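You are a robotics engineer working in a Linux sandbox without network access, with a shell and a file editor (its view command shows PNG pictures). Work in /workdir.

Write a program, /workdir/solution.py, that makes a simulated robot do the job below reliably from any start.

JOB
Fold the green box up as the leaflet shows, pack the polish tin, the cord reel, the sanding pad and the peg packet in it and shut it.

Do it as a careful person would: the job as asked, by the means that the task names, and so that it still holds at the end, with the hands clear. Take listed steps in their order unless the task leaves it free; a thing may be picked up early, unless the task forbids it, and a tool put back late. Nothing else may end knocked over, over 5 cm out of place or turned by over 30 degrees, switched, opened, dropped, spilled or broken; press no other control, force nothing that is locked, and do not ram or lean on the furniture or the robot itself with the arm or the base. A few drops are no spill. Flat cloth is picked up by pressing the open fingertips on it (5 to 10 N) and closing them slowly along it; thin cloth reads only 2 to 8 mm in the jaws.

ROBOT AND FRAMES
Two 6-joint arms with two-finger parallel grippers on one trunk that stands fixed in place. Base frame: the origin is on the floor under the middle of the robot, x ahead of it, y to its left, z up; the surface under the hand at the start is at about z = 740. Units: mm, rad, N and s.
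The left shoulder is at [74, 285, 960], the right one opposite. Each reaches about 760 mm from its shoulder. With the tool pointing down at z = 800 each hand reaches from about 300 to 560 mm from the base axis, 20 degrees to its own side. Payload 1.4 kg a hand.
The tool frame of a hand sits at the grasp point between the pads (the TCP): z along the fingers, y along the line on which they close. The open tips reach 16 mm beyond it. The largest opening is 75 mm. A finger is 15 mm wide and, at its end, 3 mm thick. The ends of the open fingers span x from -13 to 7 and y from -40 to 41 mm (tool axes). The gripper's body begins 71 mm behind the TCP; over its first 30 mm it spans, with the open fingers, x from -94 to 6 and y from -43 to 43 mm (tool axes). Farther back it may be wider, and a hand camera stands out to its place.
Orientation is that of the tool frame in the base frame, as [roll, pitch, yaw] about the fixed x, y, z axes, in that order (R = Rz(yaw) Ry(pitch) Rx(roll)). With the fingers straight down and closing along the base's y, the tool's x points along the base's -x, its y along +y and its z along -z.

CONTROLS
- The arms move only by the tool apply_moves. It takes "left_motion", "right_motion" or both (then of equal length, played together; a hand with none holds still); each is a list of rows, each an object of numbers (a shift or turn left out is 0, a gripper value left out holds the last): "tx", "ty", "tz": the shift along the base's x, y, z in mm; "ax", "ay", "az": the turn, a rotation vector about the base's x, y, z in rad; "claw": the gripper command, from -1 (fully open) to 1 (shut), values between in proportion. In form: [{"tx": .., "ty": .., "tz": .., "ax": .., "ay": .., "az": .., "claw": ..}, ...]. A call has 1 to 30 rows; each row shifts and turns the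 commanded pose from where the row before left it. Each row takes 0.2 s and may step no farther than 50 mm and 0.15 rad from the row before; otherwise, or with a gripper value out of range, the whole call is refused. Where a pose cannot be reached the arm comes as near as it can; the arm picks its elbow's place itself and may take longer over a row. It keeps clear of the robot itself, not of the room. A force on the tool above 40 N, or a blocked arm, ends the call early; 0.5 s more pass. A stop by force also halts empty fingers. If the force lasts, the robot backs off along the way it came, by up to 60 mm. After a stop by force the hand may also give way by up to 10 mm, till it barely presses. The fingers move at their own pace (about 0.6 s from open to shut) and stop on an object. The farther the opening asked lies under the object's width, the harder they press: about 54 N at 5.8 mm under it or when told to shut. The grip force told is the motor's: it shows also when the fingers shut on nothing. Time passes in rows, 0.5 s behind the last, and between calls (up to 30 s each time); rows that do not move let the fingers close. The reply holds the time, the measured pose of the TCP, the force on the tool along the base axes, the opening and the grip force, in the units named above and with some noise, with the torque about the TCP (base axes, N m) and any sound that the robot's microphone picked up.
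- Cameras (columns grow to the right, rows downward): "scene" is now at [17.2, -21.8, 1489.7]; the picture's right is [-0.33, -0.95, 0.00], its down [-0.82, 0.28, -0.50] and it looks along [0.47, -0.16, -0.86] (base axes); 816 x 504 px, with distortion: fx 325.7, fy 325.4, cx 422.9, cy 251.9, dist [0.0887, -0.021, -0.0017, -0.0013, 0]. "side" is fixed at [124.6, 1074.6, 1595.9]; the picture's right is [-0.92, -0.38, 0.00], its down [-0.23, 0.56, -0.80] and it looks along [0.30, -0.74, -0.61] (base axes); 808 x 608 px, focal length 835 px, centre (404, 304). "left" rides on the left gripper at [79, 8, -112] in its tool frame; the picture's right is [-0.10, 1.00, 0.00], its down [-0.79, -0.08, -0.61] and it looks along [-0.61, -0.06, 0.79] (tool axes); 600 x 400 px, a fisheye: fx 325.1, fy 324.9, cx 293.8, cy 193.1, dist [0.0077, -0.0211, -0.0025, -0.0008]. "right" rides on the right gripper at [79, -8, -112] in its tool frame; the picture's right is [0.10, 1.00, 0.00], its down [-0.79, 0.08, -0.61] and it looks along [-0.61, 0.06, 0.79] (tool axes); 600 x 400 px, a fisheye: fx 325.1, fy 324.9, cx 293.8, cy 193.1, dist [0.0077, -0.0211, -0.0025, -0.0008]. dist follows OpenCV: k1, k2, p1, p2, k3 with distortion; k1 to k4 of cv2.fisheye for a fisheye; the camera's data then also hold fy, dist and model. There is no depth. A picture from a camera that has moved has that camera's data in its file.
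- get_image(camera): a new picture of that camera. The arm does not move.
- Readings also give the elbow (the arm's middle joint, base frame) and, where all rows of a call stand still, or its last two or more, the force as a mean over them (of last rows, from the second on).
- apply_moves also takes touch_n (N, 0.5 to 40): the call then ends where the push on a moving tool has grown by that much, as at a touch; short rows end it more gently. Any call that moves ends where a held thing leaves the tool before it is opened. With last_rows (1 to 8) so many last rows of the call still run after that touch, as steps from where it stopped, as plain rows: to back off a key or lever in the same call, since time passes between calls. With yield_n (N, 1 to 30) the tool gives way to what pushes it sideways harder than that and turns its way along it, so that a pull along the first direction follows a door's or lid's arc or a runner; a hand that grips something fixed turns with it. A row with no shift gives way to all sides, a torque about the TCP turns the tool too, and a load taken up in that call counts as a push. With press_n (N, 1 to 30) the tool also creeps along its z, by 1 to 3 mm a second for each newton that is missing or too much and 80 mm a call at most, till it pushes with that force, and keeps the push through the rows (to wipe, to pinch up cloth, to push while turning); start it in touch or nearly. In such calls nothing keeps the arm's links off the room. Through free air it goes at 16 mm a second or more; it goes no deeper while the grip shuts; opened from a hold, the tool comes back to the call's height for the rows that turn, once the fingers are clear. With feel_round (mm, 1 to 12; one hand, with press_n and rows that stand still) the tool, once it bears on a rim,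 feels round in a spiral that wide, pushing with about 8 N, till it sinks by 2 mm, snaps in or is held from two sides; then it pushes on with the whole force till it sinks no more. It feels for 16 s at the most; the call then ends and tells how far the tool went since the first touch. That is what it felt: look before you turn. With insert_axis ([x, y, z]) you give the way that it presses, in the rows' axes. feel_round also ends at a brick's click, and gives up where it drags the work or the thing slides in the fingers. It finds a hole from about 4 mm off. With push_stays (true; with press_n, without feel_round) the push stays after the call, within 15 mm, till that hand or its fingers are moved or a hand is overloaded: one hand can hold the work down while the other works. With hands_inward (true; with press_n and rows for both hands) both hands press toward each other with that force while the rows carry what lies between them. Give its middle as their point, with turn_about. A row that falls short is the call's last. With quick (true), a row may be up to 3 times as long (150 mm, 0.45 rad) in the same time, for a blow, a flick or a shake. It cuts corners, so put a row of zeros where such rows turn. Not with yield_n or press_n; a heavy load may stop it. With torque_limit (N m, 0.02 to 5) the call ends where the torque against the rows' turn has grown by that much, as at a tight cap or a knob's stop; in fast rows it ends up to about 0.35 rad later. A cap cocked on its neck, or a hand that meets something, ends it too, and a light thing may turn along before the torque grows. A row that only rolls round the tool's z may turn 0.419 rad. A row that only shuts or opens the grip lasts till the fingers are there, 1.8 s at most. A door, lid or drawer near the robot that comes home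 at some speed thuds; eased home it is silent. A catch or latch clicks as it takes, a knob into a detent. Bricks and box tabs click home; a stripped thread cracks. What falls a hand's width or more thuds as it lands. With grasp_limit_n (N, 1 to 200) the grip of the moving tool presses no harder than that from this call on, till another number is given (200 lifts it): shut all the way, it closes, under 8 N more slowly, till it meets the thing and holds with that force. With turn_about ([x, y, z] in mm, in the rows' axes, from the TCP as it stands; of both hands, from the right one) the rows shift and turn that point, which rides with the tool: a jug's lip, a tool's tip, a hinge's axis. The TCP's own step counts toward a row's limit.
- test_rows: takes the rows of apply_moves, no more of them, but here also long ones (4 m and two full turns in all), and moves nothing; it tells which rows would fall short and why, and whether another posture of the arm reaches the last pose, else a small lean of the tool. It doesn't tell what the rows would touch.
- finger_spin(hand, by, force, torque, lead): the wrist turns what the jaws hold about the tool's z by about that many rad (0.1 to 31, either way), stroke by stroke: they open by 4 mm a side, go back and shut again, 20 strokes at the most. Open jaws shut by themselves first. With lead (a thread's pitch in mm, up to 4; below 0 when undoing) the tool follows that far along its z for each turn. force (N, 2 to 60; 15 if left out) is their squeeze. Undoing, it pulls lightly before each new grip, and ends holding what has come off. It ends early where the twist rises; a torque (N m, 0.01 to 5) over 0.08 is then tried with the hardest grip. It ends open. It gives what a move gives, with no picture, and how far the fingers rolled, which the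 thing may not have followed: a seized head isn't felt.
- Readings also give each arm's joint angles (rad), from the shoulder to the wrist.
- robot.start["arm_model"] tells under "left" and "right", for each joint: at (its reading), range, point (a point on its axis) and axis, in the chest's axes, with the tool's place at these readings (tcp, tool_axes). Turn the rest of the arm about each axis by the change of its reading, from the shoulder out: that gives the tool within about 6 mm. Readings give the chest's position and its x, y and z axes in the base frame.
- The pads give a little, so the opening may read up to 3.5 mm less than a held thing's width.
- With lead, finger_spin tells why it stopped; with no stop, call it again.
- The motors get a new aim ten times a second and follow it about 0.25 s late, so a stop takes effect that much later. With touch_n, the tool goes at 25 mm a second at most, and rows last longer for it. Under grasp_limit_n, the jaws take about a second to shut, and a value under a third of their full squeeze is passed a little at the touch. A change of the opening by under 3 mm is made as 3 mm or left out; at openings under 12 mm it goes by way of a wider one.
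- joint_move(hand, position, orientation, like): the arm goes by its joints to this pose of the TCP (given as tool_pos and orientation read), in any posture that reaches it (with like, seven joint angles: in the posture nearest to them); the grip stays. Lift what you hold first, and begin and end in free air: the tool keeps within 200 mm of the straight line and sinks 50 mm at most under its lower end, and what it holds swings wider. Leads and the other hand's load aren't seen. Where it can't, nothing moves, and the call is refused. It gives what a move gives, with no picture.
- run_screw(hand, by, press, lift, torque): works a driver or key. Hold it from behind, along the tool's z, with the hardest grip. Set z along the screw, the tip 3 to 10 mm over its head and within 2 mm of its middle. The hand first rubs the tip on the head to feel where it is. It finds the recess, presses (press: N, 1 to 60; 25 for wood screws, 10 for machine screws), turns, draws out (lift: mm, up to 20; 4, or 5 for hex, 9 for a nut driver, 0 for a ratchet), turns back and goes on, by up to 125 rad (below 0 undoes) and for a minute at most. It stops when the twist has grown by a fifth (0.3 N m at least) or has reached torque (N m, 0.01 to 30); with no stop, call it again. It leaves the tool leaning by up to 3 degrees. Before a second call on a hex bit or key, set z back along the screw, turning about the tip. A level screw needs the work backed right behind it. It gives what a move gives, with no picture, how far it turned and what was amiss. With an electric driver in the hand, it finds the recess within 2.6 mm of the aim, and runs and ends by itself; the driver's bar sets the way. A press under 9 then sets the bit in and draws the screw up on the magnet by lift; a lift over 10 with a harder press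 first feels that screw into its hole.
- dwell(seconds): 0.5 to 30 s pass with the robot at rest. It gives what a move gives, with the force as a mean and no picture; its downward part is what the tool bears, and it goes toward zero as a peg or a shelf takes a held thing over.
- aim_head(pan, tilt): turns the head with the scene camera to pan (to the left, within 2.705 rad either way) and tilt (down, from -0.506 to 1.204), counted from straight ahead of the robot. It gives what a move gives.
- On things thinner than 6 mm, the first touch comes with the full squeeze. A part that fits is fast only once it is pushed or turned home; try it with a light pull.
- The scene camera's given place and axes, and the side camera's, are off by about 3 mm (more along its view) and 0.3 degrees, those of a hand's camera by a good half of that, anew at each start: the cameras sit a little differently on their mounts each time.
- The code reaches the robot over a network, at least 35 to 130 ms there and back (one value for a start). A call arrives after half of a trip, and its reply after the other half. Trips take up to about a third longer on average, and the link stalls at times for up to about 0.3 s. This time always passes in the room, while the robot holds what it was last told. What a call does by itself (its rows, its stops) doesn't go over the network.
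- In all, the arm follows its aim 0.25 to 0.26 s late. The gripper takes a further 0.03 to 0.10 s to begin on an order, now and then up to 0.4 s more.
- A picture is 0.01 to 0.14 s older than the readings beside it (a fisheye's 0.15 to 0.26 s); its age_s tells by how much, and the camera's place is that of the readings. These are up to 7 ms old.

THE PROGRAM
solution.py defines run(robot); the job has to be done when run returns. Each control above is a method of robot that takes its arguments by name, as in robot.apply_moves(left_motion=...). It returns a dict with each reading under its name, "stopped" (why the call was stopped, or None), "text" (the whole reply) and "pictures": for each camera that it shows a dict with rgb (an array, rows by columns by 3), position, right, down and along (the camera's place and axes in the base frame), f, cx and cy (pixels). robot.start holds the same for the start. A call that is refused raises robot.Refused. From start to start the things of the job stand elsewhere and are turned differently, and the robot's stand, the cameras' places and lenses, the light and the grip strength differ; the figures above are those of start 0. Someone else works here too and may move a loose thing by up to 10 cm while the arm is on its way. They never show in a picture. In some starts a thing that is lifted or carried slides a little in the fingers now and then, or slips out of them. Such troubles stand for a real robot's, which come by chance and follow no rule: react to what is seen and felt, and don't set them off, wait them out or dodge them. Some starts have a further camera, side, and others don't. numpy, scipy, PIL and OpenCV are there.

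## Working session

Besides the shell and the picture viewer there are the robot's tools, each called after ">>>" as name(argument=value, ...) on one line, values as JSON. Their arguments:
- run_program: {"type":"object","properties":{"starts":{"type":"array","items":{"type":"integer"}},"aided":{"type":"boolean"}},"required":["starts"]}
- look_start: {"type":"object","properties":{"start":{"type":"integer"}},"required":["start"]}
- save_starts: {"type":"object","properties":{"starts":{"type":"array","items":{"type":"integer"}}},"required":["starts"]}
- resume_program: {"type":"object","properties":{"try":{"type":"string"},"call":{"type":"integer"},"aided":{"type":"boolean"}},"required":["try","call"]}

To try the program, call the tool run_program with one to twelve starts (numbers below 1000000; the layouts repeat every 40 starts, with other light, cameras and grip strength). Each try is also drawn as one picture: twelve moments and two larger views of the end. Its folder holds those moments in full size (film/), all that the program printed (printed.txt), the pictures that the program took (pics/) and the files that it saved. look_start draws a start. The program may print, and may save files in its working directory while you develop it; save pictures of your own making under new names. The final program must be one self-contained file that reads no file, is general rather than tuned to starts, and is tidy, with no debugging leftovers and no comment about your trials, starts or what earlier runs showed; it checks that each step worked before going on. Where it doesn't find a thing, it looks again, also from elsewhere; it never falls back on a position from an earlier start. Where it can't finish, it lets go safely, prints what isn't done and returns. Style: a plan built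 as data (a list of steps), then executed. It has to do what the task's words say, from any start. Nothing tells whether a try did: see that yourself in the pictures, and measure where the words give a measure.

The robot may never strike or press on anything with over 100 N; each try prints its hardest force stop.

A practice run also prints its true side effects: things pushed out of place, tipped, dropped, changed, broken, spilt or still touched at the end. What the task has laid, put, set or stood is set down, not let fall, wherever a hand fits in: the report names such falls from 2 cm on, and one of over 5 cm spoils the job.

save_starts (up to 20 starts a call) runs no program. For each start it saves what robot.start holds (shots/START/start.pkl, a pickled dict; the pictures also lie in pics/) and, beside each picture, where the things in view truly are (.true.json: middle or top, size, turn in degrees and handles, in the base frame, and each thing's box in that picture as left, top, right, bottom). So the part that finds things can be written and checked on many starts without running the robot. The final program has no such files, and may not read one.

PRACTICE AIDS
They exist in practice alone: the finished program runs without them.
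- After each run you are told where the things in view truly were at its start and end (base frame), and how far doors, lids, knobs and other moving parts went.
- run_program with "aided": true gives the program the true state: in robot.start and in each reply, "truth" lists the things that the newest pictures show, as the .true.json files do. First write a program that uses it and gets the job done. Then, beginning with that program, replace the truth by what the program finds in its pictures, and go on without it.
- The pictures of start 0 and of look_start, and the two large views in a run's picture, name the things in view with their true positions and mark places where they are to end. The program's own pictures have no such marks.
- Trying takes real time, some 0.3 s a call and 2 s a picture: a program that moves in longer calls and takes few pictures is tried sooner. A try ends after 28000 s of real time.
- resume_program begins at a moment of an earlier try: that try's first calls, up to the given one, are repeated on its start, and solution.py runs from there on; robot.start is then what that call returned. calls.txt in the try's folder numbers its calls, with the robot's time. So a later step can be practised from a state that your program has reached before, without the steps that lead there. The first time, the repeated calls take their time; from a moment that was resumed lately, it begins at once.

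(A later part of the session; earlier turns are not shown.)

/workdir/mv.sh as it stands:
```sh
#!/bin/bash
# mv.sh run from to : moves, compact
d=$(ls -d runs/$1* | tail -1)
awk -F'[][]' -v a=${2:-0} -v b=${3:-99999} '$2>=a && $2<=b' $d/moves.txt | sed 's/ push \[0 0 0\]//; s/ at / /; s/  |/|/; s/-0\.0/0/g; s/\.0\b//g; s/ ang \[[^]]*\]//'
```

>>> run_program(starts=[44,49,50,75,59,65], aided=true)

```text
start 44: the program ran to its end; ended at 246 s after 269 calls; force stops 0; side effects: none; picture: runs/095_start44/film.png
truly, at the start (base frame, mm): green box middle [446.0, 99.0, 741.0], turned 24.0 degrees; polish tin middle [434.0, -201.0, 750.0], turned -57.0 degrees; green box inside top [445.0, 101.0, 743.0], turned 24.0 degrees; cord reel middle [648.0, -217.0, 751.0], turned -11.0 degrees; sanding pad middle [558.0, -149.0, 750.0], turned -65.0 degrees; peg packet middle [492.0, -350.0, 750.0], turned 159.0 degrees; green box left side middle [345.0, 55.0, 741.0], turned to 0.0 degrees (shut 90.0, open 0.0); green box left back ear middle [301.0, 156.0, 741.0], turned to 0.0 degrees (shut 90.0, open 0.0); green box back wall middle [402.0, 201.0, 741.0], turned to -0.0 degrees (shut 90.0, open 0.0); green box left front ear middle [390.0, -48.0, 741.0], turned to -0.0 degrees (shut 90.0, open 0.0); green box left lid wing middle [266.0, 260.0, 741.0], turned to 0.0 degrees (shut 90.0, open 0.0); green box front wall middle [490.0, -2.0, 741.0], turned to -0.0 degrees (shut 90.0, open 0.0); green box lid middle [359.0, 297.0, 741.0], turned to -0.0 degrees (shut 90.0, open 0.0); green box wall top middle [501.0, -27.0, 741.0], turned to -0.0 degrees (shut 90.0, open 0.0); green box right side middle [547.0, 144.0, 741.0], turned to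 0.0 degrees (shut 90.0, open 0.0); green box right back ear middle [503.0, 244.0, 741.0], turned to 0.0 degrees (shut 90.0, open 0.0)
truly, at the end (base frame, mm): green box middle [415.0, 91.0, 741.0], turned 21.0 degrees; polish tin middle [422.0, -278.0, 750.0], turned -57.0 degrees; green box inside top [414.0, 93.0, 743.0], turned 21.0 degrees; cord reel middle [453.0, -426.0, 751.0], turned -10.0 degrees; sanding pad middle [526.0, -276.0, 750.0], turned 1.0 degrees; peg packet middle [492.0, -350.0, 750.0], turned 159.0 degrees; green box left side middle [311.0, 51.0, 742.0], turned to 0.3 degrees (shut 90.0, open 0.0); green box left back ear middle [272.0, 154.0, 742.0], turned to 0.4 degrees (shut 90.0, open 0.0); green box left front ear middle [352.0, -54.0, 742.0], turned to 0.2 degrees (shut 90.0, open 0.0); green box back wall middle [375.0, 194.0, 742.0], turned to 0.0 degrees (shut 90.0, open 0.0); green box front wall middle [455.0, -12.0, 742.0], turned to 0.0 degrees (shut 90.0, open 0.0); green box wall top middle [465.0, -38.0, 742.0], turned to 0.0 degrees (shut 90.0, open 0.0); green box right side middle [518.0, 131.0, 742.0], turned to 0.3 degrees (shut 90.0, open 0.0); green box inner wall middle [474.0, -63.0, 742.0], turned to 0.0 degrees (shut 90.0, open 0.0); green box right back ear middle [478.0, 234.0, 742.0], turned to 0.2 degrees (shut 90.0, open 0.0); green box right front ear middle [558.0, 26.0, 742.0], turned to 0.1 degrees (shut 90.0, open 0.0)
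truly, parts that move: green box left side turns from 90 (shut) to 0 (open) degrees: 0 at the start, -0.2 to 12.9 on the way, 0.3 at the end; green box left back ear turns from 90 (shut) to 0 (open) degrees: 0 at the start, 0 to 0.4 on the way, 0.4 at the end; green box back wall turns from 90 (shut) to 0 (open) degrees: -0 at the start, -0 to 0.1 on the way, 0 at the end; green box left front ear turns from 90 (shut) to 0 (open) degrees: -0 at the start, -0 to 0.2 on the way, 0.2 at the end; green box left lid wing turns from 90 (shut) to 0 (open) degrees: 0 at the start, 0 to 0 on the way, -0 at the end; green box front wall turns from 90 (shut) to 0 (open) degrees: -0 at the start, -0 to 0.2 on the way, 0 at the end; green box lid turns from 90 (shut) to 0 (open) degrees: -0 at the start, -0.1 to -0 on the way, -0 at the end; green box wall top turns from 90 (shut) to 0 (open) degrees: -0 at the start, -0 to -0 on the way, 0 at the end

start 49: the program ran to its end; ended at 270 s after 270 calls; force stops 0; side effects: none; picture: runs/095_start49/film.png
truly, at the start (base frame, mm): green box middle [405.0, 184.0, 741.0], turned 17.0 degrees; polish tin middle [364.0, -248.0, 750.0], turned -107.0 degrees; green box inside top [404.0, 185.0, 743.0], turned 17.0 degrees; cord reel middle [383.0, -131.0, 751.0], turned 84.0 degrees; sanding pad middle [291.0, -177.0, 750.0], turned 2.0 degrees; peg packet middle [470.0, -259.0, 750.0], turned -71.0 degrees; green box left side middle [299.0, 151.0, 741.0], turned to 0.0 degrees (shut 90.0, open 0.0); green box left front ear middle [332.0, 44.0, 741.0], turned to -0.0 degrees (shut 90.0, open 0.0); green box front wall middle [437.0, 78.0, 741.0], turned to -0.0 degrees (shut 90.0, open 0.0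); green box wall top middle [445.0, 51.0, 741.0], turned to -0.0 degrees (shut 90.0, open 0.0); green box inner wall middle [453.0, 26.0, 741.0], turned to 0.0 degrees (shut 90.0, open 0.0); green box left back ear middle [267.0, 257.0, 741.0], turned to 0.0 degrees (shut 90.0, open 0.0); green box back wall middle [373.0, 289.0, 741.0], turned to -0.0 degrees (shut 90.0, open 0.0); green box right side middle [511.0, 216.0, 741.0], turned to 0.0 degrees (shut 90.0, open 0.0); green box right front ear middle [543.0, 108.0, 741.0], turned to -0.0 degrees (shut 90.0, open 0.0); green box right back ear middle [479.0, 321.0, 741.0], turned to 0.0 degrees (shut 90.0, open 0.0)
truly, at the end (base frame, mm): green box middle [361.0, 180.0, 741.0], turned 15.0 degrees; polish tin middle [469.0, -411.0, 750.0], turned -107.0 degrees; green box inside top [360.0, 182.0, 743.0], turned 15.0 degrees; cord reel middle [341.0, -395.0, 751.0], turned 84.0 degrees; sanding pad middle [415.0, -335.0, 750.0], turned -1.0 degrees; peg packet middle [504.0, -276.0, 750.0], turned 0.0 degrees; green box left side middle [254.0, 152.0, 742.0], turned to 0.2 degrees (shut 90.0, open 0.0); green box left back ear middle [225.0, 258.0, 742.0], turned to 0.8 degrees (shut 90.0, open 0.0); green box back wall middle [332.0, 287.0, 742.0], turned to 0.0 degrees (shut 90.0, open 0.0); green box left front ear middle [283.0, 43.0, 742.0], turned to 0.6 degrees (shut 90.0, open 0.0); green box front wall middle [389.0, 73.0, 742.0], turned to 0.4 degrees (shut 90.0, open 0.0); green box right side middle [467.0, 209.0, 742.0], turned to 0.2 degrees (shut 90.0, open 0.0); green box wall top middle [396.0, 47.0, 742.0], turned to -0.1 degrees (shut 90.0, open 0.0); green box right back ear middle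 [439.0, 315.0, 742.0], turned to 0.1 degrees (shut 90.0, open 0.0); green box left lid wing middle [207.0, 366.0, 742.0], turned to 0.1 degrees (shut 90.0, open 0.0); green box lid middle [305.0, 389.0, 742.0], turned to -0.0 degrees (shut 90.0, open 0.0)
truly, parts that move: green box left side turns from 90 (shut) to 0 (open) degrees: 0 at the start, -0.1 to 7.4 on the way, 0.2 at the end; green box left front ear turns from 90 (shut) to 0 (open) degrees: -0 at the start, -0 to 0.6 on the way, 0.6 at the end; green box front wall turns from 90 (shut) to 0 (open) degrees: -0 at the start, -0 to 0.5 on the way, 0.4 at the end; green box wall top turns from 90 (shut) to 0 (open) degrees: -0 at the start, -0.1 to -0 on the way, -0.1 at the end; green box inner wall turns from 90 (shut) to 0 (open) degrees: 0 at the start, 0 to 0 on the way, 0 at the end; green box left back ear turns from 90 (shut) to 0 (open) degrees: 0 at the start, 0 to 0.8 on the way, 0.8 at the end; green box back wall turns from 90 (shut) to 0 (open) degrees: -0 at the start, -0 to 0.2 on the way, 0 at the end; green box right side turns from 90 (shut) to 0 (open) degrees: 0 at the start, 0 to 0.2 on the way, 0.2 at the end

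start 50: the program ran to its end; ended at 135 s after 89 calls; force stops 0; side effects: none; picture: runs/095_start50/film.png
truly, at the start (base frame, mm): green box middle [390.0, 202.0, 741.0], turned 34.0 degrees; polish tin middle [468.0, -122.0, 750.0], turned 16.0 degrees; green box inside top [389.0, 203.0, 743.0], turned 34.0 degrees; cord reel middle [533.0, -21.0, 751.0], turned -89.0 degrees; sanding pad middle [536.0, -206.0, 750.0], turned -151.0 degrees; peg packet middle [385.0, -238.0, 750.0], turned 121.0 degrees; green box left side middle [298.0, 140.0, 741.0], turned to 0.0 degrees (shut 90.0, open 0.0); green box left front ear middle [361.0, 47.0, 741.0], turned to -0.0 degrees (shut 90.0, open 0.0); green box left back ear middle [237.0, 231.0, 741.0], turned to 0.0 degrees (shut 90.0, open 0.0); green box front wall middle [452.0, 110.0, 741.0], turned to -0.0 degrees (shut 90.0, open 0.0); green box wall top middle [467.0, 88.0, 741.0], turned to -0.0 degrees (shut 90.0, open 0.0); green box inner wall middle [482.0, 65.0, 741.0], turned to -0.0 degrees (shut 90.0, open 0.0); green box back wall middle [328.0, 294.0, 741.0], turned to -0.0 degrees (shut 90.0, open 0.0); green work shorts middle [502.0, -614.0, 768.0], its own corners (two of the hem, then the upper outer ends) [[559.0, -560.0, 741.0], [540.0, -709.0, 741.0], [494.0, -649.0, 764.0], [437.0, -476.0, 742.0]], the middle of its top edge [505.0, -535.0, 766.0], 22% lying open; green box left lid wing middle [183.0, 327.0, 741.0], turned to 0.0 degrees (shut 90.0, open 0.0); green box right side middle [481.0, 264.0, 741.0], turned to 0.0 degrees (shut 90.0, open 0.0)
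truly, at the end (base frame, mm): green box middle [390.0, 202.0, 741.0], turned 34.0 degrees; polish tin middle [445.0, -351.0, 750.0], turned 16.0 degrees; green box inside top [389.0, 203.0, 743.0], turned 34.0 degrees; cord reel middle [464.0, -51.0, 751.0], turned -84.0 degrees; sanding pad middle [537.0, -277.0, 750.0], turned -179.0 degrees; peg packet middle [433.0, -278.0, 750.0], turned 180.0 degrees; green box inner wall middle [482.0, 65.0, 741.0], turned to -0.0 degrees (shut 90.0, open 0.0); green box wall top middle [467.0, 88.0, 741.0], turned to -0.0 degrees (shut 90.0, open 0.0); green box front wall middle [452.0, 110.0, 741.0], turned to -0.0 degrees (shut 90.0, open 0.0); green box lid middle [269.0, 381.0, 741.0], turned to 0.0 degrees (shut 90.0, open 0.0); green box left front ear middle [361.0, 47.0, 741.0], turned to -0.0 degrees (shut 90.0, open 0.0); green box right lid wing middle [350.0, 440.0, 741.0], turned to 0.0 degrees (shut 90.0, open 0.0); green box lid flap middle [212.0, 465.0, 741.0], turned to 0.0 degrees (shut 90.0, open 0.0); green box right front ear middle [544.0, 171.0, 741.0], turned to -0.0 degrees (shut 90.0, open 0.0); green box left lid wing middle [183.0, 327.0, 741.0], turned to 0.0 degrees (shut 90.0, open 0.0); green box back wall middle [328.0, 294.0, 741.0], turned to -0.0 degrees (shut 90.0, open 0.0)
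truly, parts that move: green box left side turns from 90 (shut) to 0 (open) degrees: 0 at the start, 0 to 0 on the way, 0 at the end; green box left front ear turns from 90 (shut) to 0 (open) degrees: -0 at the start, -0 to -0 on the way, -0 at the end; green box left back ear turns from 90 (shut) to 0 (open) degrees: 0 at the start, 0 to 0 on the way, 0 at the end; green box front wall turns from 90 (shut) to 0 (open) degrees: -0 at the start, -0 to -0 on the way, -0 at the end; green box wall top turns from 90 (shut) to 0 (open) degrees: -0 at the start, -0 to -0 on the way, -0 at the end; green box inner wall turns from 90 (shut) to 0 (open) degrees: -0 at the start, -0 to -0 on the way, -0 at the end; green box back wall turns from 90 (shut) to 0 (open) degrees: -0 at the start, -0 to -0 on the way, -0 at the end; green box left lid wing turns from 90 (shut) to 0 (open) degrees: 0 at the start, 0 to 0 on the way, 0 at the end

start 75: the program ran to its end; ended at 262 s after 265 calls; force stops 0; side effects: none; picture: runs/095_start75/film.png
truly, at the start (base frame, mm): green box middle [418.0, 223.0, 741.0], turned -11.0 degrees; polish tin middle [318.0, -3.0, 750.0], turned -22.0 degrees; green box inside top [418.0, 225.0, 743.0], turned -11.0 degrees; cord reel middle [444.0, -160.0, 751.0], turned -72.0 degrees; sanding pad middle [490.0, -70.0, 750.0], turned 8.0 degrees; peg packet middle [400.0, -39.0, 750.0], turned 90.0 degrees; green box left side middle [309.0, 244.0, 741.0], turned to 0.0 degrees (shut 90.0, open 0.0); green box left front ear middle [288.0, 134.0, 741.0], turned to -0.0 degrees (shut 90.0, open 0.0); green box left back ear middle [330.0, 352.0, 741.0], turned to 0.0 degrees (shut 90.0, open 0.0); green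 box front wall middle [397.0, 114.0, 741.0], turned to -0.0 degrees (shut 90.0, open 0.0); green box back wall middle [439.0, 332.0, 741.0], turned to -0.0 degrees (shut 90.0, open 0.0); green box wall top middle [391.0, 87.0, 741.0], turned to -0.0 degrees (shut 90.0, open 0.0); green work shorts middle [452.0, -564.0, 768.0], its own corners (two of the hem, then the upper outer ends) [[509.0, -510.0, 741.0], [490.0, -659.0, 741.0], [444.0, -599.0, 764.0], [387.0, -426.0, 742.0]], the middle of its top edge [455.0, -485.0, 766.0], 22% lying open; green box inner wall middle [386.0, 61.0, 741.0], turned to 0.0 degrees (shut 90.0, open 0.0); green box right side middle [526.0, 202.0, 741.0], turned to 0.0 degrees (shut 90.0, open 0.0); green box left lid wing middle [361.0, 458.0, 741.0], turned to 0.0 degrees (shut 90.0, open 0.0)
truly, at the end (base frame, mm): green box middle [396.0, 232.0, 741.0], turned -12.0 degrees; polish tin middle [428.0, -273.0, 750.0], turned -22.0 degrees; green box inside top [396.0, 233.0, 743.0], turned -12.0 degrees; cord reel middle [477.0, -348.0, 751.0], turned -72.0 degrees; sanding pad middle [524.0, -274.0, 750.0], turned -1.0 degrees; peg packet middle [385.0, -348.0, 750.0], turned 0.0 degrees; green box left side middle [288.0, 255.0, 742.0], turned to 0.2 degrees (shut 90.0, open 0.0); green box left back ear middle [310.0, 362.0, 742.0], turned to 1.3 degrees (shut 90.0, open 0.0); green box back wall middle [419.0, 340.0, 742.0], turned to 0.0 degrees (shut 90.0, open 0.0); green box left front ear middle [265.0, 145.0, 742.0], turned to 0.2 degrees (shut 90.0, open 0.0); green box front wall middle [373.0, 123.0, 742.0], turned to 0.1 degrees (shut 90.0, open 0.0); green box left lid wing middle [343.0, 467.0, 742.0],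 turned to 0.0 degrees (shut 90.0, open 0.0); green box lid middle [440.0, 443.0, 742.0], turned to -0.0 degrees (shut 90.0, open 0.0); green box right side middle [504.0, 209.0, 742.0], turned to 0.1 degrees (shut 90.0, open 0.0); green box wall top middle [367.0, 97.0, 742.0], turned to -0.0 degrees (shut 90.0, open 0.0); green box right back ear middle [527.0, 317.0, 742.0], turned to 0.1 degrees (shut 90.0, open 0.0)
truly, parts that move: green box left side turns from 90 (shut) to 0 (open) degrees: 0 at the start, -0.2 to 7.9 on the way, 0.2 at the end; green box left front ear turns from 90 (shut) to 0 (open) degrees: -0 at the start, -0 to 0.2 on the way, 0.2 at the end; green box left back ear turns from 90 (shut) to 0 (open) degrees: 0 at the start, 0 to 1.4 on the way, 1.3 at the end; green box front wall turns from 90 (shut) to 0 (open) degrees: -0 at the start, -0 to 0.2 on the way, 0.1 at the end; green box back wall turns from 90 (shut) to 0 (open) degrees: -0 at the start, -0 to 0.2 on the way, 0 at the end; green box wall top turns from 90 (shut) to 0 (open) degrees: -0 at the start, -0 to -0 on the way, -0 at the end; green box inner wall turns from 90 (shut) to 0 (open) degrees: 0 at the start, 0 to 0 on the way, 0 at the end; green box right side turns from 90 (shut) to 0 (open) degrees: 0 at the start, 0 to 0.1 on the way, 0.1 at the end

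start 59: the program ran to its end; ended at 218 s after 199 calls; force stops 0; side effects: none; picture: runs/095_start59/film.png
truly, at the start (base frame, mm): green box middle [510.0, 169.0, 741.0], turned 41.0 degrees; polish tin middle [374.0, -257.0, 750.0], turned 79.0 degrees; green box inside top [508.0, 170.0, 743.0], turned 41.0 degrees; cord reel middle [411.0, -99.0, 751.0], turned 162.0 degrees; sanding pad middle [503.0, -72.0, 750.0], turned -147.0 degrees; peg packet middle [644.0, -217.0, 750.0], turned 66.0 degrees; green box left back ear middle [354.0, 178.0, 741.0], turned to 0.0 degrees (shut 90.0, open 0.0); green box left side middle [427.0, 95.0, 741.0], turned to 0.0 degrees (shut 90.0, open 0.0); green box left lid wing middle [289.0, 266.0, 741.0], turned to 0.0 degrees (shut 90.0, open 0.0); green box back wall middle [436.0, 252.0, 741.0], turned to -0.0 degrees (shut 90.0, open 0.0); green box lid middle [366.0, 331.0, 741.0], turned to -0.0 degrees (shut 90.0, open 0.0); green box left front ear middle [501.0, 11.0, 741.0], turned to -0.0 degrees (shut 90.0, open 0.0); green box lid flap middle [299.0, 406.0, 741.0], turned to 0.0 degrees (shut 90.0, open 0.0); green box front wall middle [583.0, 86.0, 741.0], turned to -0.0 degrees (shut 90.0, open 0.0); green box right back ear middle [519.0, 324.0, 741.0], turned to 0.0 degrees (shut 90.0, open 0.0); green box right lid wing middle [440.0, 400.0, 741.0], turned to 0.0 degrees (shut 90.0, open 0.0)
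truly, at the end (base frame, mm): green box middle [510.0, 172.0, 741.0], turned 41.0 degrees; polish tin middle [429.0, -269.0, 750.0], turned 56.0 degrees; green box inside top [509.0, 174.0, 743.0], turned 41.0 degrees; cord reel middle [448.0, -355.0, 751.0], turned 162.0 degrees; sanding pad middle [518.0, -269.0, 750.0], turned 180.0 degrees; peg packet middle [604.0, -269.0, 750.0], turned 0.0 degrees; green box left side middle [437.0, 108.0, 763.0], turned to 63.8 degrees (shut 90.0, open 0.0); green box left back ear middle [364.0, 191.0, 763.0], turned to 0.1 degrees (shut 90.0, open 0.0); green box back wall middle [437.0, 256.0, 742.0], turned to 0.0 degrees (shut 90.0, open 0.0); green box left front ear middle [511.0, 24.0, 763.0], turned to 0.0 degrees (shut 90.0, open 0.0); green box left lid wing middle [290.0, 271.0, 742.0], turned to 0.0 degrees (shut 90.0, open 0.0); green box front wall middle [583.0, 89.0, 742.0], turned to 0.2 degrees (shut 90.0, open 0.0); green box lid middle [367.0, 335.0, 742.0], turned to -0.0 degrees (shut 90.0, open 0.0); green box wall top middle [601.0, 69.0, 742.0], turned to -0.0 degrees (shut 90.0, open 0.0); green box right side middle [593.0, 245.0, 742.0], turned to 0.2 degrees (shut 90.0, open 0.0); green box right back ear middle [520.0, 328.0, 742.0], turned to 1.3 degrees (shut 90.0, open 0.0)
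truly, parts that move: green box left back ear turns from 90 (shut) to 0 (open) degrees: 0 at the start, 0 to 0.1 on the way, 0.1 at the end; green box left side turns from 90 (shut) to 0 (open) degrees: 0 at the start, 0 to 113.3 on the way, 63.8 at the end; green box left lid wing turns from 90 (shut) to 0 (open) degrees: 0 at the start, 0 to 0 on the way, 0 at the end; green box back wall turns from 90 (shut) to 0 (open) degrees: -0 at the start, -0 to 1.5 on the way, 0 at the end; green box lid turns from 90 (shut) to 0 (open) degrees: -0 at the start, -0.3 to -0 on the way, -0 at the end; green box left front ear turns from 90 (shut) to 0 (open) degrees: -0 at the start, -0 to -0 on the way, 0 at the end; green box lid flap turns from 90 (shut) to 0 (open) degrees: 0 at the start, 0 to 0 on the way, 0 at the end; green box front wall turns from 90 (shut) to 0 (open) degrees: -0 at the start, -0 to 0.4 on the way, 0.2 at the end

start 65: the program ran to its end; ended at 263 s after 273 calls; force stops 1, the hardest at 40 N; side effects: none; picture: runs/095_start65/film.png
truly, at the start (base frame, mm): green box middle [522.0, 272.0, 741.0], turned -172.0 degrees; polish tin middle [540.0, -179.0, 750.0], turned 77.0 degrees; green box inside top [523.0, 271.0, 743.0], turned -172.0 degrees; cord reel middle [428.0, -191.0, 751.0], turned 71.0 degrees; sanding pad middle [414.0, -86.0, 750.0], turned -136.0 degrees; peg packet middle [494.0, -270.0, 750.0], turned 31.0 degrees; green box right back ear middle [429.0, 147.0, 741.0], turned to 0.0 degrees (shut 90.0, open 0.0); green box right side middle [413.0, 256.0, 741.0], turned to 0.0 degrees (shut 90.0, open 0.0); green box right lid wing middle [455.0, 41.0, 741.0], turned to 0.0 degrees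 (shut 90.0, open 0.0); green box back wall middle [539.0, 163.0, 741.0], turned to -0.0 degrees (shut 90.0, open 0.0); green box right front ear middle [397.0, 368.0, 741.0], turned to -0.0 degrees (shut 90.0, open 0.0); green box lid middle [554.0, 59.0, 741.0], turned to 0.0 degrees (shut 90.0, open 0.0); green box front wall middle [506.0, 382.0, 741.0], turned to -0.0 degrees (shut 90.0, open 0.0); green box lid flap middle [569.0, -41.0, 741.0], turned to 0.0 degrees (shut 90.0, open 0.0); green work shorts middle [552.0, -664.0, 768.0], its own corners (two of the hem, then the upper outer ends) [[609.0, -610.0, 741.0], [590.0, -759.0, 741.0], [544.0, -699.0, 764.0], [487.0, -526.0, 742.0]], the middle of its top edge [555.0, -585.0, 766.0], 22% lying open; green box wall top middle [502.0, 409.0, 741.0], turned to -0.0 degrees (shut 90.0, open 0.0)
truly, at the end (base frame, mm): green box middle [501.0, 275.0, 741.0], turned -169.0 degrees; polish tin middle [453.0, -427.0, 750.0], turned 78.0 degrees; green box inside top [501.0, 273.0, 743.0], turned -169.0 degrees; cord reel middle [432.0, -351.0, 751.0], turned 72.0 degrees; sanding pad middle [385.0, -277.0, 750.0], turned 179.0 degrees; peg packet middle [487.0, -278.0, 750.0], turned 1.0 degrees; green box right side middle [392.0, 255.0, 743.0], turned to 4.4 degrees (shut 90.0, open 0.0); green box right front ear middle [372.0, 365.0, 744.0], turned to 0.8 degrees (shut 90.0, open 0.0); green box front wall middle [481.0, 384.0, 742.0], turned to 0.2 degrees (shut 90.0, open 0.0); green box wall top middle [476.0, 411.0, 742.0], turned to -0.0 degrees (shut 90.0, open 0.0); green box inner wall middle [471.0, 437.0, 742.0], turned to -0.0 degrees (shut 90.0, open 0.0); green box right back ear middle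 [412.0, 146.0, 743.0], turned to 0.1 degrees (shut 90.0, open 0.0); green box back wall middle [521.0, 166.0, 742.0], turned to 0.0 degrees (shut 90.0, open 0.0); green box left side middle [610.0, 295.0, 742.0], turned to 0.1 degrees (shut 90.0, open 0.0); green box left front ear middle [589.0, 405.0, 742.0], turned to 0.1 degrees (shut 90.0, open 0.0); green box left back ear middle [630.0, 187.0, 742.0], turned to 0.3 degrees (shut 90.0, open 0.0)
truly, parts that move: green box right back ear turns from 90 (shut) to 0 (open) degrees: 0 at the start, 0 to 0.1 on the way, 0.1 at the end; green box right side turns from 90 (shut) to 0 (open) degrees: 0 at the start, -0.1 to 22.1 on the way, 4.4 at the end; green box right lid wing turns from 90 (shut) to 0 (open) degrees: 0 at the start, 0 to 0 on the way, 0 at the end; green box back wall turns from 90 (shut) to 0 (open) degrees: -0 at the start, -0 to 0.7 on the way, 0 at the end; green box right front ear turns from 90 (shut) to 0 (open) degrees: -0 at the start, -0 to 0.9 on the way, 0.8 at the end; green box lid turns from 90 (shut) to 0 (open) degrees: 0 at the start, 0 to 0 on the way, 0 at the end; green box front wall turns from 90 (shut) to 0 (open) degrees: -0 at the start, -0 to 0.3 on the way, 0.2 at the end; green box lid flap turns from 90 (shut) to 0 (open) degrees: 0 at the start, 0 to 0 on the way, 0 at the end
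```

```bash
cd /workdir && for s in 49 44 75; do n=$(grep pinch_up runs/095_start$s/out.txt | head -1 | tr -d '[' | cut -d']' -f1); echo == $s; ./mv.sh 095_start$s $((n+1)) $((n+50)) | cut -c1-150; done; tail -12 runs/095_start50/out.txt
```

```text
== 49
[103] L 2 [-66 40 75] miss [1.7 -2.1 0] F [3 -3 -1] lag 0 2 o 74.9| 405,184,17 0 0
[105] L 2 [-66 40 40] miss [-0.4 1.3 -1.2] F [0 0 2] lag 0 2 o 74.9| 405,184,17 0 0
[107] L 2 [-66 40 8] miss [-1.6 1.7 -0.1] F [-1 1 2] lag 0 2 o 74.9| 405,184,17 0 0
[109] L 2 [-66 40 3] miss [-1.6 0.6 0.2] F [-1 0 4] lag 0 2 o 74.9| 405,184,17 0 0
[111] L 4 [-66 40 3] miss [4 -2.2 4.5] push [0 0 -22] F [1 -3 21] lag 3 55 o 74.9| 405,184,17 0.1 0
[113] L 5 [-66 40 3] miss [3.1 -0.9 3.4] push [3 0 -22] F [-5 -2 21] lag 1 40 o 70.1| 404,184,17 0.6 0
[115] L 2 [-66 40 3] miss [2.4 -0.9 3.5] push [0 0 -22] F [-3 -3 21] lag 2 49 o 69.8| 404,184,17 ns=7 7.4 0
[117] L 2 [-66 40 3] miss [-1.9 -0.4 3.7] push [0 0 -21] F [0 -3 20] lag 1 44 o 57.9| 403,183,17 ns=0 0.1 0
[119] L 2 [-66 40 3] miss [-8.2 2 5.4] push [0 0 -20] F [4 -2 15] lag 1 40 o 33| 398,183,17 0.1 0
[121] L 2 [-66 40 3] miss [-11.2 2.3 8.4] push [0 0 -19] F [0 0 13] lag 1 34 o 14.7| 393,182,16 0.1 0
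[123] L 2 [-66 40 3] miss [-11.8 1.5 10.1] push [0 0 -19] F [1 -2 10] lag 1 33 o 0| 388,181,16 0.1 0.1
[125] L 3 [-66 40 3] miss [-3.5 -1.7 7.5] push [0 0 -8] F [-2 0 2] lag 0 11 o 12.2| 386,182,16 0.1 0.1
[127] L 2 [-66 40 25] miss [-0.8 -2.1 1.9] F [0 0 -1] lag 0 3 o 12.2| 386,182,16 0.1 0.1
[129] L 3 [-66 40 40] miss [-0.6 -0.2 1.3] F [2 0 -1] lag 0 1 o 74.6| 386,182,16 0.1 0.1
[131] L 1 [-66 40 40] miss [-0.5 -0.1 1.4] F [1 0 0] lag 0 1 o 74.6| 386,182,16 0.1 0.1
[133] L 2 [-66 40 8] miss [-1.7 1 -0.3] F [1 2 1] lag 0 2 o 74.6| 386,182,16 0.1 0.1
[135] L 2 [-66 40 3] miss [-0.9 0.6 -1.6] F [0 2 2] lag 0 2 o 74.6| 386,182,16 0 0.1
[137] L 4 [-66 40 3] miss [4.8 -2.7 3.2] push [0 0 -22] F [4 -3 20] lag 2 55 o 74.2| 386,182,16 -0.1 0.1
[139] L 5 [-66 40 3] miss [6.4 -4.3 2.7] push [3 0 -22] F [-1 -2 22] lag 1 37 o 39.4| 385,182,16 0 0.1
[141] L 3 [-66 40 3] miss [2.8 -3.6 0.8] push [0 0 -8] F [0 0 9] lag 0 18 o 50.9| 383,182,16 0 0.1
[143] L 2 [-66 40 25] miss [-0.4 -2.5 1.7] F [2 -2 -2] lag 0 3 o 51.2| 383,182,16 0 0.1
[145] L 3 [-66 40 40] miss [-1.2 -1.1 0.9] F [0 0 -1] lag 0 2 o 74.9| 383,182,16 0 0.1
[147] L 2 [-66 40 40] miss [-1.3 0.3 -0.5] F [3 -1 -2] lag 0 1 o 74.9| 383,182,16 0 0.1
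[149] L 2 [-66 40 8] miss [-2.2 1.4 -1.5] F [-1 2 1] lag 0 3 o 74.9| 383,182,16 0 0.1
[151] L 2 [-66 40 3] miss [-2.2 1.3 -1.8] F [0 2 2] lag 0 3 o 74.9| 383,182,16 0 0.1
== 44
[92] L 2 [-66 0 75] miss [0.2 1.3 -2.9] F [2 -4 0] lag 0 3 o 74.9| 446,99,24 0 0
[94] L 2 [-66 0 40] miss [-1.3 -0.5 0.5] F [-1 0 0] lag 0 2 o 74.9| 446,99,24 0 0
[96] L 2 [-66 0 8] miss [-1.8 1 0] F [0 -1 2] lag 0 2 o 74.9| 446,99,24 0 0
[98] L 2 [-66 0 3] miss [-1.4 2.1 0] F [0 -3 1] lag 0 2 o 74.9| 446,99,24 0 0
[100] L 4 [-66 0 3] miss [2.9 -2.1 6.5] push [0 0 -22] F [1 -3 21] lag 2 68 o 74.9| 446,99,24 0 0
[102] L 5 [-66 0 3] miss [4.4 -1.5 5.7] push [3 0 -22] F [-5 -1 20] lag 1 60 o 70.3| 444,99,24 0.5 0.1
[104] L 2 [-66 0 3] miss [3.9 -1.5 5.6] push [0 0 -22] F [-2 0 21] lag 3 63 o 70.1| 444,99,24 ns=6 5.8 0.1
[106] L 2 [-66 0 3] miss [3.2 -1 4.8] push [0 0 -21] F [-3 -2 21] lag 2 58 o 69.6| 444,99,24 ns=13 12.9 0.1
[108] L 2 [-66 0 3] miss [-4.8 0.1 6] push [0 0 -20] F [0 -1 19] lag 0 55 o 48| 442,98,23 ns=0 0.1 0.1
[110] L 2 [-66 0 3] miss [-9 2.5 8] push [0 0 -19] F [2 -1 13] lag 0 51 o 28.8| 441,98,23 0.1 0.1
[112] L 2 [-66 0 3] miss [-15.1 3.2 10.7] push [0 0 -19] F [4 -4 15] lag 1 53 o 0| 435,96,23 0.2 0.2
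[114] L 3 [-66 0 3] miss [-9.3 2 7.6] push [0 0 -8] F [0 3 7] lag 1 22 o 12.2| 435,96,23 0.2 0.2
[116] L 3 [-66 0 25] miss [0 -2.6 5.1] F [-3 3 0] lag 0 6 o 12| 434,96,23 0.2 0.2
[118] L 3 [-66 0 40] miss [-0.2 -1.2 4.3] F [3 -4 -1] lag 0 4 o 74.9| 434,96,23 0.2 0.2
[120] L 1 [-66 0 40] miss [-0.2 -1.9 5.3] F [1 -1 -1] lag 0 5 o 74.9| 434,96,23 0.2 0.2
[122] L 2 [-66 0 8] miss [-1.1 1.4 0.2] F [0 1 1] lag 0 2 o 74.9| 434,96,23 0.2 0.2
[124] L 2 [-66 0 3] miss [-1.2 2.1 -1.7] F [0 1 0] lag 0 3 o 74.9| 434,96,23 0 0.2
[126] L 4 [-66 0 3] miss [3.8 -1.2 6.2] push [0 0 -22] F [4 -2 23] lag 1 69 o 74.6| 434,96,23 -0.2 0.2
[128] L 5 [-66 0 3] miss [5.2 -2.5 5.5] push [3 0 -22] F [-1 -3 23] lag 0 60 o 61| 434,96,23 0 0.2
[130] L 2 [-66 0 3] miss [2 -2.8 6.5] push [0 0 -21] F [2 -2 19] lag 2 60 o 37.2| 433,96,23 0.2 0.2
[132] L 2 [-66 0 3] miss [-5.1 0.6 7.3] push [0 0 -20] F [3 -4 17] lag 1 57 o 16.6| 432,95,22 0.2 0.2
[134] L 2 [-66 0 3] miss [-8.7 0.8 10.7] push [0 0 -20] F [3 -2 17] lag 0 49 o 0| 429,95,22 0.2 0.2
[136] L 2 [-66 0 3] miss [-8.2 1 12.6] push [0 0 -19] F [1 0 15] lag 0 42 o 0| 429,95,22 0.2 0.2
[138] L 2 [-66 0 3] miss [-8.3 1.2 12.5] push [0 0 -19] F [2 -1 14] lag 0 42 o 0| 429,95,22 0.2 0.2
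[140] L 3 [-66 0 3] miss [-2.4 0 8] push [0 0 -8] F [2 -2 4] lag 0 16 o 11.5| 429,95,22 0.2 0.2
== 75
[102] L 2 [-66 40 75] miss [0.1 1.5 -3] F [2 0 0] lag 0 3 o 75.1| 418,223,-11 0 0
[104] L 2 [-66 40 40] miss [0.3 -0.9 -0.7] F [-1 -1 2] lag 0 1 o 75.1| 418,223,-11 0 0
[106] L 2 [-66 40 8] miss [-1.4 -1.3 -1.2] F [1 -1 2] lag 0 2 o 75.1| 418,223,-11 0 0
[108] L 2 [-66 40 3] miss [-0.6 -1 -2.2] F [-1 -1 2] lag 1 3 o 74.8| 418,223,-11 0 0
[110] L 4 [-66 40 3] miss [6 -1.4 2.2] push [0 0 -22] F [-1 -1 23] lag 3 65 o 75.1| 418,223,-11 0.1 0
[112] L 5 [-66 40 3] miss [4.5 -1.4 0.9] push [3 0 -22] F [-5 -2 24] lag 1 43 o 69.6| 417,223,-11 1.3 0
[114] L 2 [-66 40 3] miss [5.3 -1.6 1.9] push [0 0 -22] F [-3 -2 24] lag 1 54 o 69.3| 417,223,-11 ns=8 7.9 0
[116] L 2 [-66 40 3] miss [-1.8 -0.2 2.3] push [0 0 -21] F [2 -1 20] lag 1 48 o 50.2| 415,224,-11 ns=0 0.1 0
[118] L 2 [-66 40 3] miss [-13.8 0.5 4.3] push [0 0 -20] F [3 -1 15] lag 1 47 o 16.8| 411,226,-11 0.1 0
[120] L 2 [-66 40 3] miss [-18 0.9 7.3] push [0 0 -19] F [3 -2 13] lag 1 41 o 0| 406,227,-12 0.1 0.1
[122] L 2 [-66 40 3] miss [-18.1 0.9 7.3] push [0 0 -19] F [3 -1 13] lag 1 41 o 0| 406,227,-12 0.1 0.1
[124] L 3 [-66 40 3] miss [-5.1 -0.7 4.8] push [0 0 -8] F [0 -1 4] lag 0 15 o 11.6| 404,228,-12 0.1 0.1
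[126] L 2 [-66 40 25] miss [1.4 -1.1 3] F [2 1 -1] lag 0 3 o 11.6| 404,228,-12 0.1 0.1
[128] L 3 [-66 40 40] miss [-0.4 -0.8 1.9] F [3 0 -2] lag 0 2 o 75.1| 404,228,-12 0.1 0.1
[130] L 1 [-66 40 40] miss [-0.2 -0.8 2] F [0 1 -1] lag 0 2 o 75.1| 404,228,-12 0.1 0.1
[132] L 2 [-66 40 8] miss [-0.6 -1.6 -1] F [-1 -1 2] lag 0 2 o 75.1| 404,228,-12 0.1 0.1
[134] L 2 [-66 40 3] miss [-0.6 -1.5 -4.1] F [-1 0 7] lag 1 4 o 75.1| 404,228,-12 -0.1 0.1
[136] L 4 [-66 40 3] miss [7.4 -1.5 2.2] push [0 0 -22] F [4 -3 25] lag 2 64 o 74.5| 404,228,-12 -0.2 0.1
[138] L 5 [-66 40 3] miss [7.7 -2.4 0.7] push [3 0 -22] F [-1 -2 23] lag 2 42 o 59.7| 404,228,-12 0 0.1
[140] L 2 [-66 40 3] miss [6.7 -2.1 2.6] push [0 0 -21] F [1 -1 22] lag 2 48 o 39.7| 404,228,-12 0.1 0.1
[142] L 2 [-66 40 3] miss [-1.7 -0.9 3.8] push [0 0 -20] F [2 -2 18] lag 1 40 o 21.2| 402,229,-12 0.1 0.1
[144] L 2 [-66 40 3] miss [-9.2 -0.1 6.4] push [0 0 -20] F [3 -1 13] lag 1 34 o 0| 399,230,-12 0.1 0.1
[146] L 2 [-66 40 3] miss [-8.5 -0.2 8.9] push [0 0 -19] F [2 -1 13] lag 2 25 o 0| 399,230,-12 0.1 0.1
[148] L 2 [-66 40 3] miss [-8.6 -0.2 8.9] push [0 0 -19] F [3 -1 14] lag 2 25 o 0| 399,230,-12 0.1 0.1
[150] L 3 [-66 40 3] miss [-3 -1.2 5.3] push [0 0 -8] F [3 0 5] lag 1 10 o 12.2| 399,230,-12 0.1 0.1
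[55]   spot peg packet right [380.0 -236.0 120.0] err [-5.0 2.0 -1.0]
[62]   spot sanding pad scene [538.0 -200.0 21.0] err [2.0 6.0 -8.0]
[62]   spot cord reel scene [528.0 -14.0 0.0] err [-5.0 7.0 0.0]
[66]   spot polish tin right [466.0 -118.0 0.0] err [-2.0 4.0 0.0]
[74]   spot sanding pad scene [538.0 -200.0 21.0] err [2.0 6.0 -8.0]
[74]   spot cord reel scene [528.0 -14.0 0.0] err [-5.0 7.0 0.0]
[78]   spot sanding pad right [534.0 -202.0 27.0] err [-2.0 4.0 -2.0]
[85]   spot sanding pad scene [540.0 -272.0 -6.0] err [3.0 5.0 -7.0]
[85]   spot cord reel scene [528.0 -14.0 0.0] err [-5.0 7.0 0.0]
[89]   spot cord reel right NONE
[89]   TROUBLE the cord reel is not where it was
[89] FAILED clear the way the cord reel is not where it was
```

```bash
cd /workdir && ls -la dev | tail -30 && for f in dev/x[1-5].py; do echo "== $f"; grep -n "VAR\|^# " $f | head -5 | cut -c1-330; done; sed -n 1,60p src/p1.py
```

```text
-rw-r--r--  1 agent agent   853 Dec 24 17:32 e32.py
-rw-r--r--  1 agent agent  1064 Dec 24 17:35 e33.py
-rw-r--r--  1 agent agent   603 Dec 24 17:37 e34.py
-rw-r--r--  1 agent agent   845 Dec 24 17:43 e35.py
-rw-r--r--  1 agent agent  2206 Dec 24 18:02 e36.py
-rw-r--r--  1 agent agent   695 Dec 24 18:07 e37.py
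-rw-r--r--  1 agent agent  2282 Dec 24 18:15 e38.py
-rw-r--r--  1 agent agent  3028 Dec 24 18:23 e39.py
-rw-r--r--  1 agent agent   431 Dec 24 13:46 e4.py
-rw-r--r--  1 agent agent  1076 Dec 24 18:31 e40.py
-rw-r--r--  1 agent agent   974 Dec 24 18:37 e41.py
-rw-r--r--  1 agent agent   822 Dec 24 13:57 e5.py
-rw-r--r--  1 agent agent  1379 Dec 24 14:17 e6.py
-rw-r--r--  1 agent agent  1756 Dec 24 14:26 e7.py
-rw-r--r--  1 agent agent   428 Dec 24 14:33 e8.py
-rw-r--r--  1 agent agent   997 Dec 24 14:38 e9.py
-rw-r--r--  1 agent agent  2881 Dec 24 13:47 lib0.py
-rw-r--r--  1 agent agent  2726 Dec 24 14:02 lib1.py
-rwxr-xr-x  1 agent agent   310 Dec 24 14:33 mk.sh
-rw-r--r--  1 agent agent   841 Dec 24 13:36 mont.py
-rwxr-xr-x  1 agent agent   185 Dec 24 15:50 o.sh
-rw-r--r--  1 agent agent 18193 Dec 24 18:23 prim.py
-rw-r--r--  1 agent agent  7146 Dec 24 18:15 rig.py
-rw-r--r--  1 agent agent  5220 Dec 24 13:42 vis0.py
-rw-r--r--  1 agent agent  2019 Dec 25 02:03 x1.py
-rw-r--r--  1 agent agent  2895 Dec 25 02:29 x2.py
-rw-r--r--  1 agent agent  1944 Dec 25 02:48 x3.py
-rw-r--r--  1 agent agent   988 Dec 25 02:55 x4.py
-rw-r--r--  1 agent agent   811 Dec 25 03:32 x5.py
-rw-r--r--  1 agent agent  3184 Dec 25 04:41 x6.py
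== dev/x1.py
== dev/x2.py
== dev/x3.py
== dev/x4.py
== dev/x5.py
"""Fold the green box up from its flat blank, pack four things into it and shut it.

Lengths are in mm and angles in degrees, save for joint angles (rad).  The box frame has its
origin under the middle of the box's floor, with u toward the far side and v toward the lid.
"""
import copy
import re
from contextlib import suppress
from itertools import product, takewhile

import cv2
import numpy as np
from scipy.ndimage import map_coordinates, minimum_filter
from scipy.spatial.transform import Rotation

inv = np.linalg.inv
norm = np.linalg.norm
LEFT, RIGHT = HANDS = ('left', 'right')
TABLE = 740.0


class Trouble(Exception):
    """A step did not go as it should."""


# ---------------------------------------------------------------- geometry

def vec(*values):
    return np.array(values, float)


def cos(deg):
    return np.cos(np.radians(deg))


def sin(deg):
    return np.sin(np.radians(deg))


def wrap(deg, period=360):
    return (deg + period / 2) % period - period / 2


def rot(vector):
    return cv2.Rodrigues(np.asarray(vector, float))[0]


def unrot(R):
    return Rotation.from_matrix(R).as_rotvec()


def rx(deg):
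    return rot((np.radians(deg), 0, 0))


def ry(deg):
    return rot((0, np.radians(deg), 0))


def rz(deg):
```

```bash
cd /workdir && cat dev/x2.py dev/x3.py dev/x4.py dev/x5.py | cut -c1-240; sed -n 60,140p src/p1.py
```

```text
FL = [('inner wall', [(0, -141.4, 90)], 47, 21), ('far side', [side_crease(FAR, v, 0)[:3] for v in (0, 40, -40)], 48, 20), ('near side', [side_crease(NEAR, v, 0)[:3] for v in (0, 40, -40)], 48, 20),
      ('far wing', [wing_crease(FAR, 230)[:3]], 40, 24), ('near wing', [wing_crease(NEAR, 230)[:3]], 40, 24), ('tuck', [(0, 297.5, -90)], 40, 24)]
_go = Rig.go
def go(self, hand, *keys, **o):
    try: _go(self, hand, *keys, **o)
    finally:
        if D.get('flap') and (keys[-1].grip or abs(keys[0].push[2] + 8) < 0.01):
            self.call('get_image', camera=hand); t = true_box(); n = D['flap']
            a = f"{t[n]:.0f}" if n != 'inner wall' else f"{t['wall top']:.0f}+{t[n]:.0f}"
            tag = 's' if o.get('grasp_limit_n') == 16 else 'F' if o.get('grasp_limit_n') == 22 else 'k' if len(keys) == 1 else 'r' if keys[-1].grip else 'rest'
            m = self.miss(hand, keys[-1].but(tip=vec(-3, np.sign(keys[-1].tip[1]) * self.opening(hand) / 2, 16))) @ D['cr'].frame[:3, 0]
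            D['line'].append(f"({a})|" if tag == 'rest' else f"{tag}{self.opening(hand):.0f}" + (f"m{m:.0f}" if tag == 's' else f"/{a}"))
            if len(D['line']) == 1: D['line'].insert(0, f"dip{np.degrees(np.arcsin(keys[-1].R[2, 1] * -np.sign(keys[-1].tip[1]))):.1f}")
Rig.go = go
def flaps(rig):
    find_things(rig)
    for name, places, length, inset in FL:
        ch = []
        for hand, place, spin in product(HANDS, places, (-90, 90, 0)):
            if (spin == 0) != (abs(place[2]) == 90): continue
            c = Crease(rig.box, *place, spin); keys = c.suit(rig, hand, inset); x, y, _ = at(c.frame, (-length - 14, 0, 0))
            ease = min(room(rig.aim(hand, k)) for k in keys)
            if ease > 8 and x > rig.bench.edge(y) and x > 270 and all(rig.fits(hand, k, 0) for k in keys) and all(outline_gap([(x, y)], n, p) > 25 for n, p in rig.things.items()):
                ch.append((min(ease, 16) - 0.3 * c.pitch, hand, place, spin, keys))
        for _, hand, place, spin, keys in sorted(ch, key=lambda c: -c[0])[:2]:
            rig.park(*HANDS)
            if not rig.allowed(hand, *keys): continue
            rig.go(hand, keys[0].but(rows=3), step=40); rig.track(hand)
            c = D['cr'] = Crease(rig.box, *place, spin); D['flap'], D['line'] = name, []; t0 = rig.reading['time']
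            try: pinch_up(rig, hand, c, length, inset, *[(29, 29)] * (name == 'inner wall')); ok = 'OK'
            except Trouble as e: ok = 'BAD ' + str(e)[:20]
            D['flap'] = None
            P('FLAP', name, hand[0], c.pitch, ok, f"{rig.reading['time'] - t0:.0f}s", *D['line'])
            rig.go(hand, c.key((0, 3), 0, 40, push=(0, -3), rows=4), c.key((0, 75), 0, 40), grasp_limit_n=200)
            rig.park(hand); rig.call('get_image', camera='scene'); t = true_box(); rig.box = t.but({n: 0 for n in NAMES[1:] if abs(t[n]) < 3})
            break
PLAN[2:] = [('flaps', flaps)]

def trial(rig):
    hand, name, length, inset = LEFT, 'far side', 48, 20
    rig.park(RIGHT)
    for pitch, yaw, dip in [(16, 0, -2), (16, 7, -2), (16, -7, -2), (16, 7, -3), (16, -7, -3), (16, 14, -2), (16, -14, -2), (16, 7, -1), (16, -7, -1), (8, 0, -2), (8, 7, -2), (8, -7, -2)]:
        rig.call('get_image', camera='scene'); rig.box = true_box().but({n: 0 for n in NAMES[1:]})
        best = max((min(room(rig.aim(hand, k)) for k in Crease(rig.box, *side_crease(FAR, v, s)).suit(rig, hand, inset)), v, s) for v in (0, -40) for s in (-90, 90)) if 'b' not in D else D['b']
        D['b'] = best
        crease = Crease(rig.box, *side_crease(FAR, best[1], best[2] + yaw), pitch)
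        def key(roll, opening, press=22, x=inset, side=0, **more):
            return crease.key((x, 3), -roll, opening, push=(side, -press), **more)
        def st():
            rig.call('get_image', camera='left'); o = rig.opening(hand)
            m = rig.miss(hand, key(0, o)) @ crease.frame[:3, :3]
            return f"o{o:.1f} g{rig.reading[hand + '_gripper_force']:.0f} m{m[0]:.1f},{m[2]:.1f} A{true_box()[name]:.1f} |"
        out = []
        rig.hover(hand, key(dip, 75), 25)
        rig.go(hand, key(dip, 75).over(8), key(dip, 75, 0, rows=2), key(dip, 75, rows=3))
        rig.go(hand, key(dip, 66, rows=5, grip=True, side=3), grasp_limit_n=16)
        out.append(st())
        with suppress(Trouble): rig.go(hand, key(4, rig.opening(hand), rows=3, grip=True), retries=0)
        out.append(st())
        k = key(0, 75); a, b = at(inv(crease.frame) @ k.pose, [(-10, -k.tip[1], 16), (5, -k.tip[1], 16)]); low, high = (a, b) if a[2] < b[2] else (b, a)
        P('T', best[1:], pitch, yaw, dip, f'lowlead {low[0] - high[0]:.1f}', *out)
        loose = rig.last[hand].but(grip=False, opening=min(rig.opening(hand) + 12, 75), push=vec(0, 0, -8), rows=3)
        rig.go(hand, loose, loose.over(25, rows=2), grasp_limit_n=200)
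PLAN[2:] = [('trial', trial)]

def trial(rig):
    def st(tag):
        rig.call('get_image', camera='scene'); t = true_box()
        P(tag, f"o{rig.opening(RIGHT):.1f} g{rig.reading['right_gripper_force']:.0f}", 'F', np.array(rig.reading['right_wrist_force']), 'tip', at(inv(t.frame) @ rig.tool(RIGHT), TIP), *[f"{short(n)}={t[n]:.0f}" for n in ('x', 'y', 'yaw', 'f
    front = roll_front(rig); st('rolled')
    front.centre_on(rig, RIGHT)
    k = lambda z, push=0, pitch=28, **m: front.key((0, z), 0, 10, pitch=pitch, tip=TIP, push=(0, push), grip=True, **m)
    rig.go(RIGHT, k(20, 0, rows=4)); st('nopush')
    rig.go(RIGHT, k(20, 0, rows=5), grasp_limit_n=200); st('full')
    for p in (18, 28, 18, 28):
        rig.go(RIGHT, k(20, 0, p, rows=4)); st(f'pitch{p}')
    rig.go(RIGHT, k(20, -10, rows=4)); st('down')
    rig.go(RIGHT, k(20, 0, rows=4), k(20, 0, rows=4).but(grip=False, opening=28), k(80).but(grip=False, opening=28)); st('free')
PLAN[14:] = [('trial', trial)]

def body(rig):
    rig.sync(*HANDS)
    rig.last = {hand: Key(rig.read(hand), (0, 0, 0), np.eye(3), tip=(0, 0, 0)) for hand in HANDS}
    rig.park(*HANDS)
    P('BODY err', rig.arms[LEFT].error)
    for pitch in (0, 5, 12):
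        out = ''
        for x in (350, 362, 372, 382, 392):
            c = Crease(Box(x=x, y=19, yaw=3), *wing_crease(NEAR, 230), pitch)
            k = c.key((24, 3), 2, 72, push=(0, -22))
            rig.hover(LEFT, k, 75)
            out += f' {x}:' + ''.join('+' if rig.allowed(LEFT, k.over(8), j) else '-' for j in (k.over(8), k, c.key((24, 3), -24, 72, push=(0, -19)), c.key((0, 4), -30, 3, push=(0, -8))))
            if x == 372: P('BODY cmd', forward(LEFT, rig.aim(LEFT, k))[0][:3, 3], np.degrees(rig.aim(LEFT, k)))
        P('BODY', pitch, out)
PLAN[15:] = [('body', body)]
def rz(deg):
    return rot((0, 0, np.radians(deg)))


def pose(R, p):
    T = np.eye(4)
    T[:3, :3], T[:3, 3] = R, p
    return T


def flat(x, y, yaw=0):
    return pose(rz(yaw), (x, y, 0))


def at(T, points):
    return np.asarray(points, float) @ T[:3, :3].T + T[:3, 3]


def nudged(T, d):
    """T shifted by d[:3] and turned on the spot by d[3:], in units of 1/200 rad."""
    return pose(rot(d[3:] / 200) @ T[:3, :3], T[:3, 3] + d[:3])


def apart(T, T0):
    return np.r_[T[:3, 3] - T0[:3, 3], 200 * unrot(T[:3, :3] @ T0[:3, :3].T)]


def ramp(x, zero, one):
    return np.clip((x - zero) / (one - zero), 0, 1)


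def lean(toward=0, tilt=0, spin=0):
    """Fingers down, spun about the vertical, then tilted to point toward a compass direction."""
    return rot(np.radians(tilt) * vec(sin(toward), -cos(toward), 0)) @ rz(spin) @ np.diag([-1., 1, -1])


BENCH = pose(np.eye(3), (0, 0, TABLE))
LEVEL = np.diag([1, 1, 0])

# ---------------------------------------------------------------- the arms

SHOULDER = {LEFT: vec(60, 300, 960), RIGHT: vec(60, -300, 960)}
LINKS = ((vec(0, 0, 0), 2), (vec(20, 0, 0), 1), (vec(0, 0, 264), 1),
         (vec(245, 0, 60), 1), (vec(74, 0, 0), 2), (vec(0, 0, 0), 0))
FLANGE = pose([[0, 0, 1], [0, 1, 0], [-1, 0, 0]], (166.3, 0, -44))
LOW = vec(-2.5, -1.536, -1.25, -1.536, -1.536, -2.059)
HIGH = vec(2.5, 2.059, 1.484, 1.536, 1.536, 2.059)
STIFFNESS = vec(72, 72, 72, 16, 16, 8)
TIP = (-3, 0, 16)


def forward(hand, q):
    """The tool's pose, and a point on each joint's axis with that axis."""
    p, R, points, axes = SHOULDER[hand], np.eye(3), [], []
    for (offset, axis), angle in zip(LINKS, q):
        p = p + R @ offset
        points.append(p)
        axes.append(R[:, axis])
        R = R @ rot(np.eye(3)[axis] * angle)
    return pose(R, p) @ FLANGE, np.array(points), np.array(axes)


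def backward(hand, T):
    """Joint angles for a tool pose; beyond the arm's reach the elbow lies outside its range."""
    F = T @ inv(FLANGE)
    w = F[:3, 3] - SHOULDER[hand]
    swing = np.arctan2(w[1], w[0])
    M = rot((0, 0, -swing)) @ F[:3, :3]
    pitch = np.arctan2(-M[2, 0], M[0, 0])
    pitch += 2 * np.pi * (pitch < -np.pi / 2)
    r, z = np.hypot(w[0], w[1]) - 20 - 74 * np.cos(pitch), w[2] + 74 * np.sin(pitch)
    upper, fore = 264., np.hypot(245, 60)
    bend = np.arccos(np.clip((r * r + z * z - upper ** 2 - fore ** 2) / (2 * upper * fore), -1, 1))
    lift = np.arctan2(r, z) - np.arctan2(fore * np.sin(bend), upper + fore * np.cos(bend))
    elbow = bend - np.pi / 2 + np.arctan2(60, 245)
    return vec(swing, lift, elbow, pitch - lift - elbow,
               np.arcsin(np.clip(M[1, 0], -1, 1)), np.arctan2(-M[1, 2], M[1, 1]))


def room(q):
    """Degrees left to the nearest joint limit."""
```

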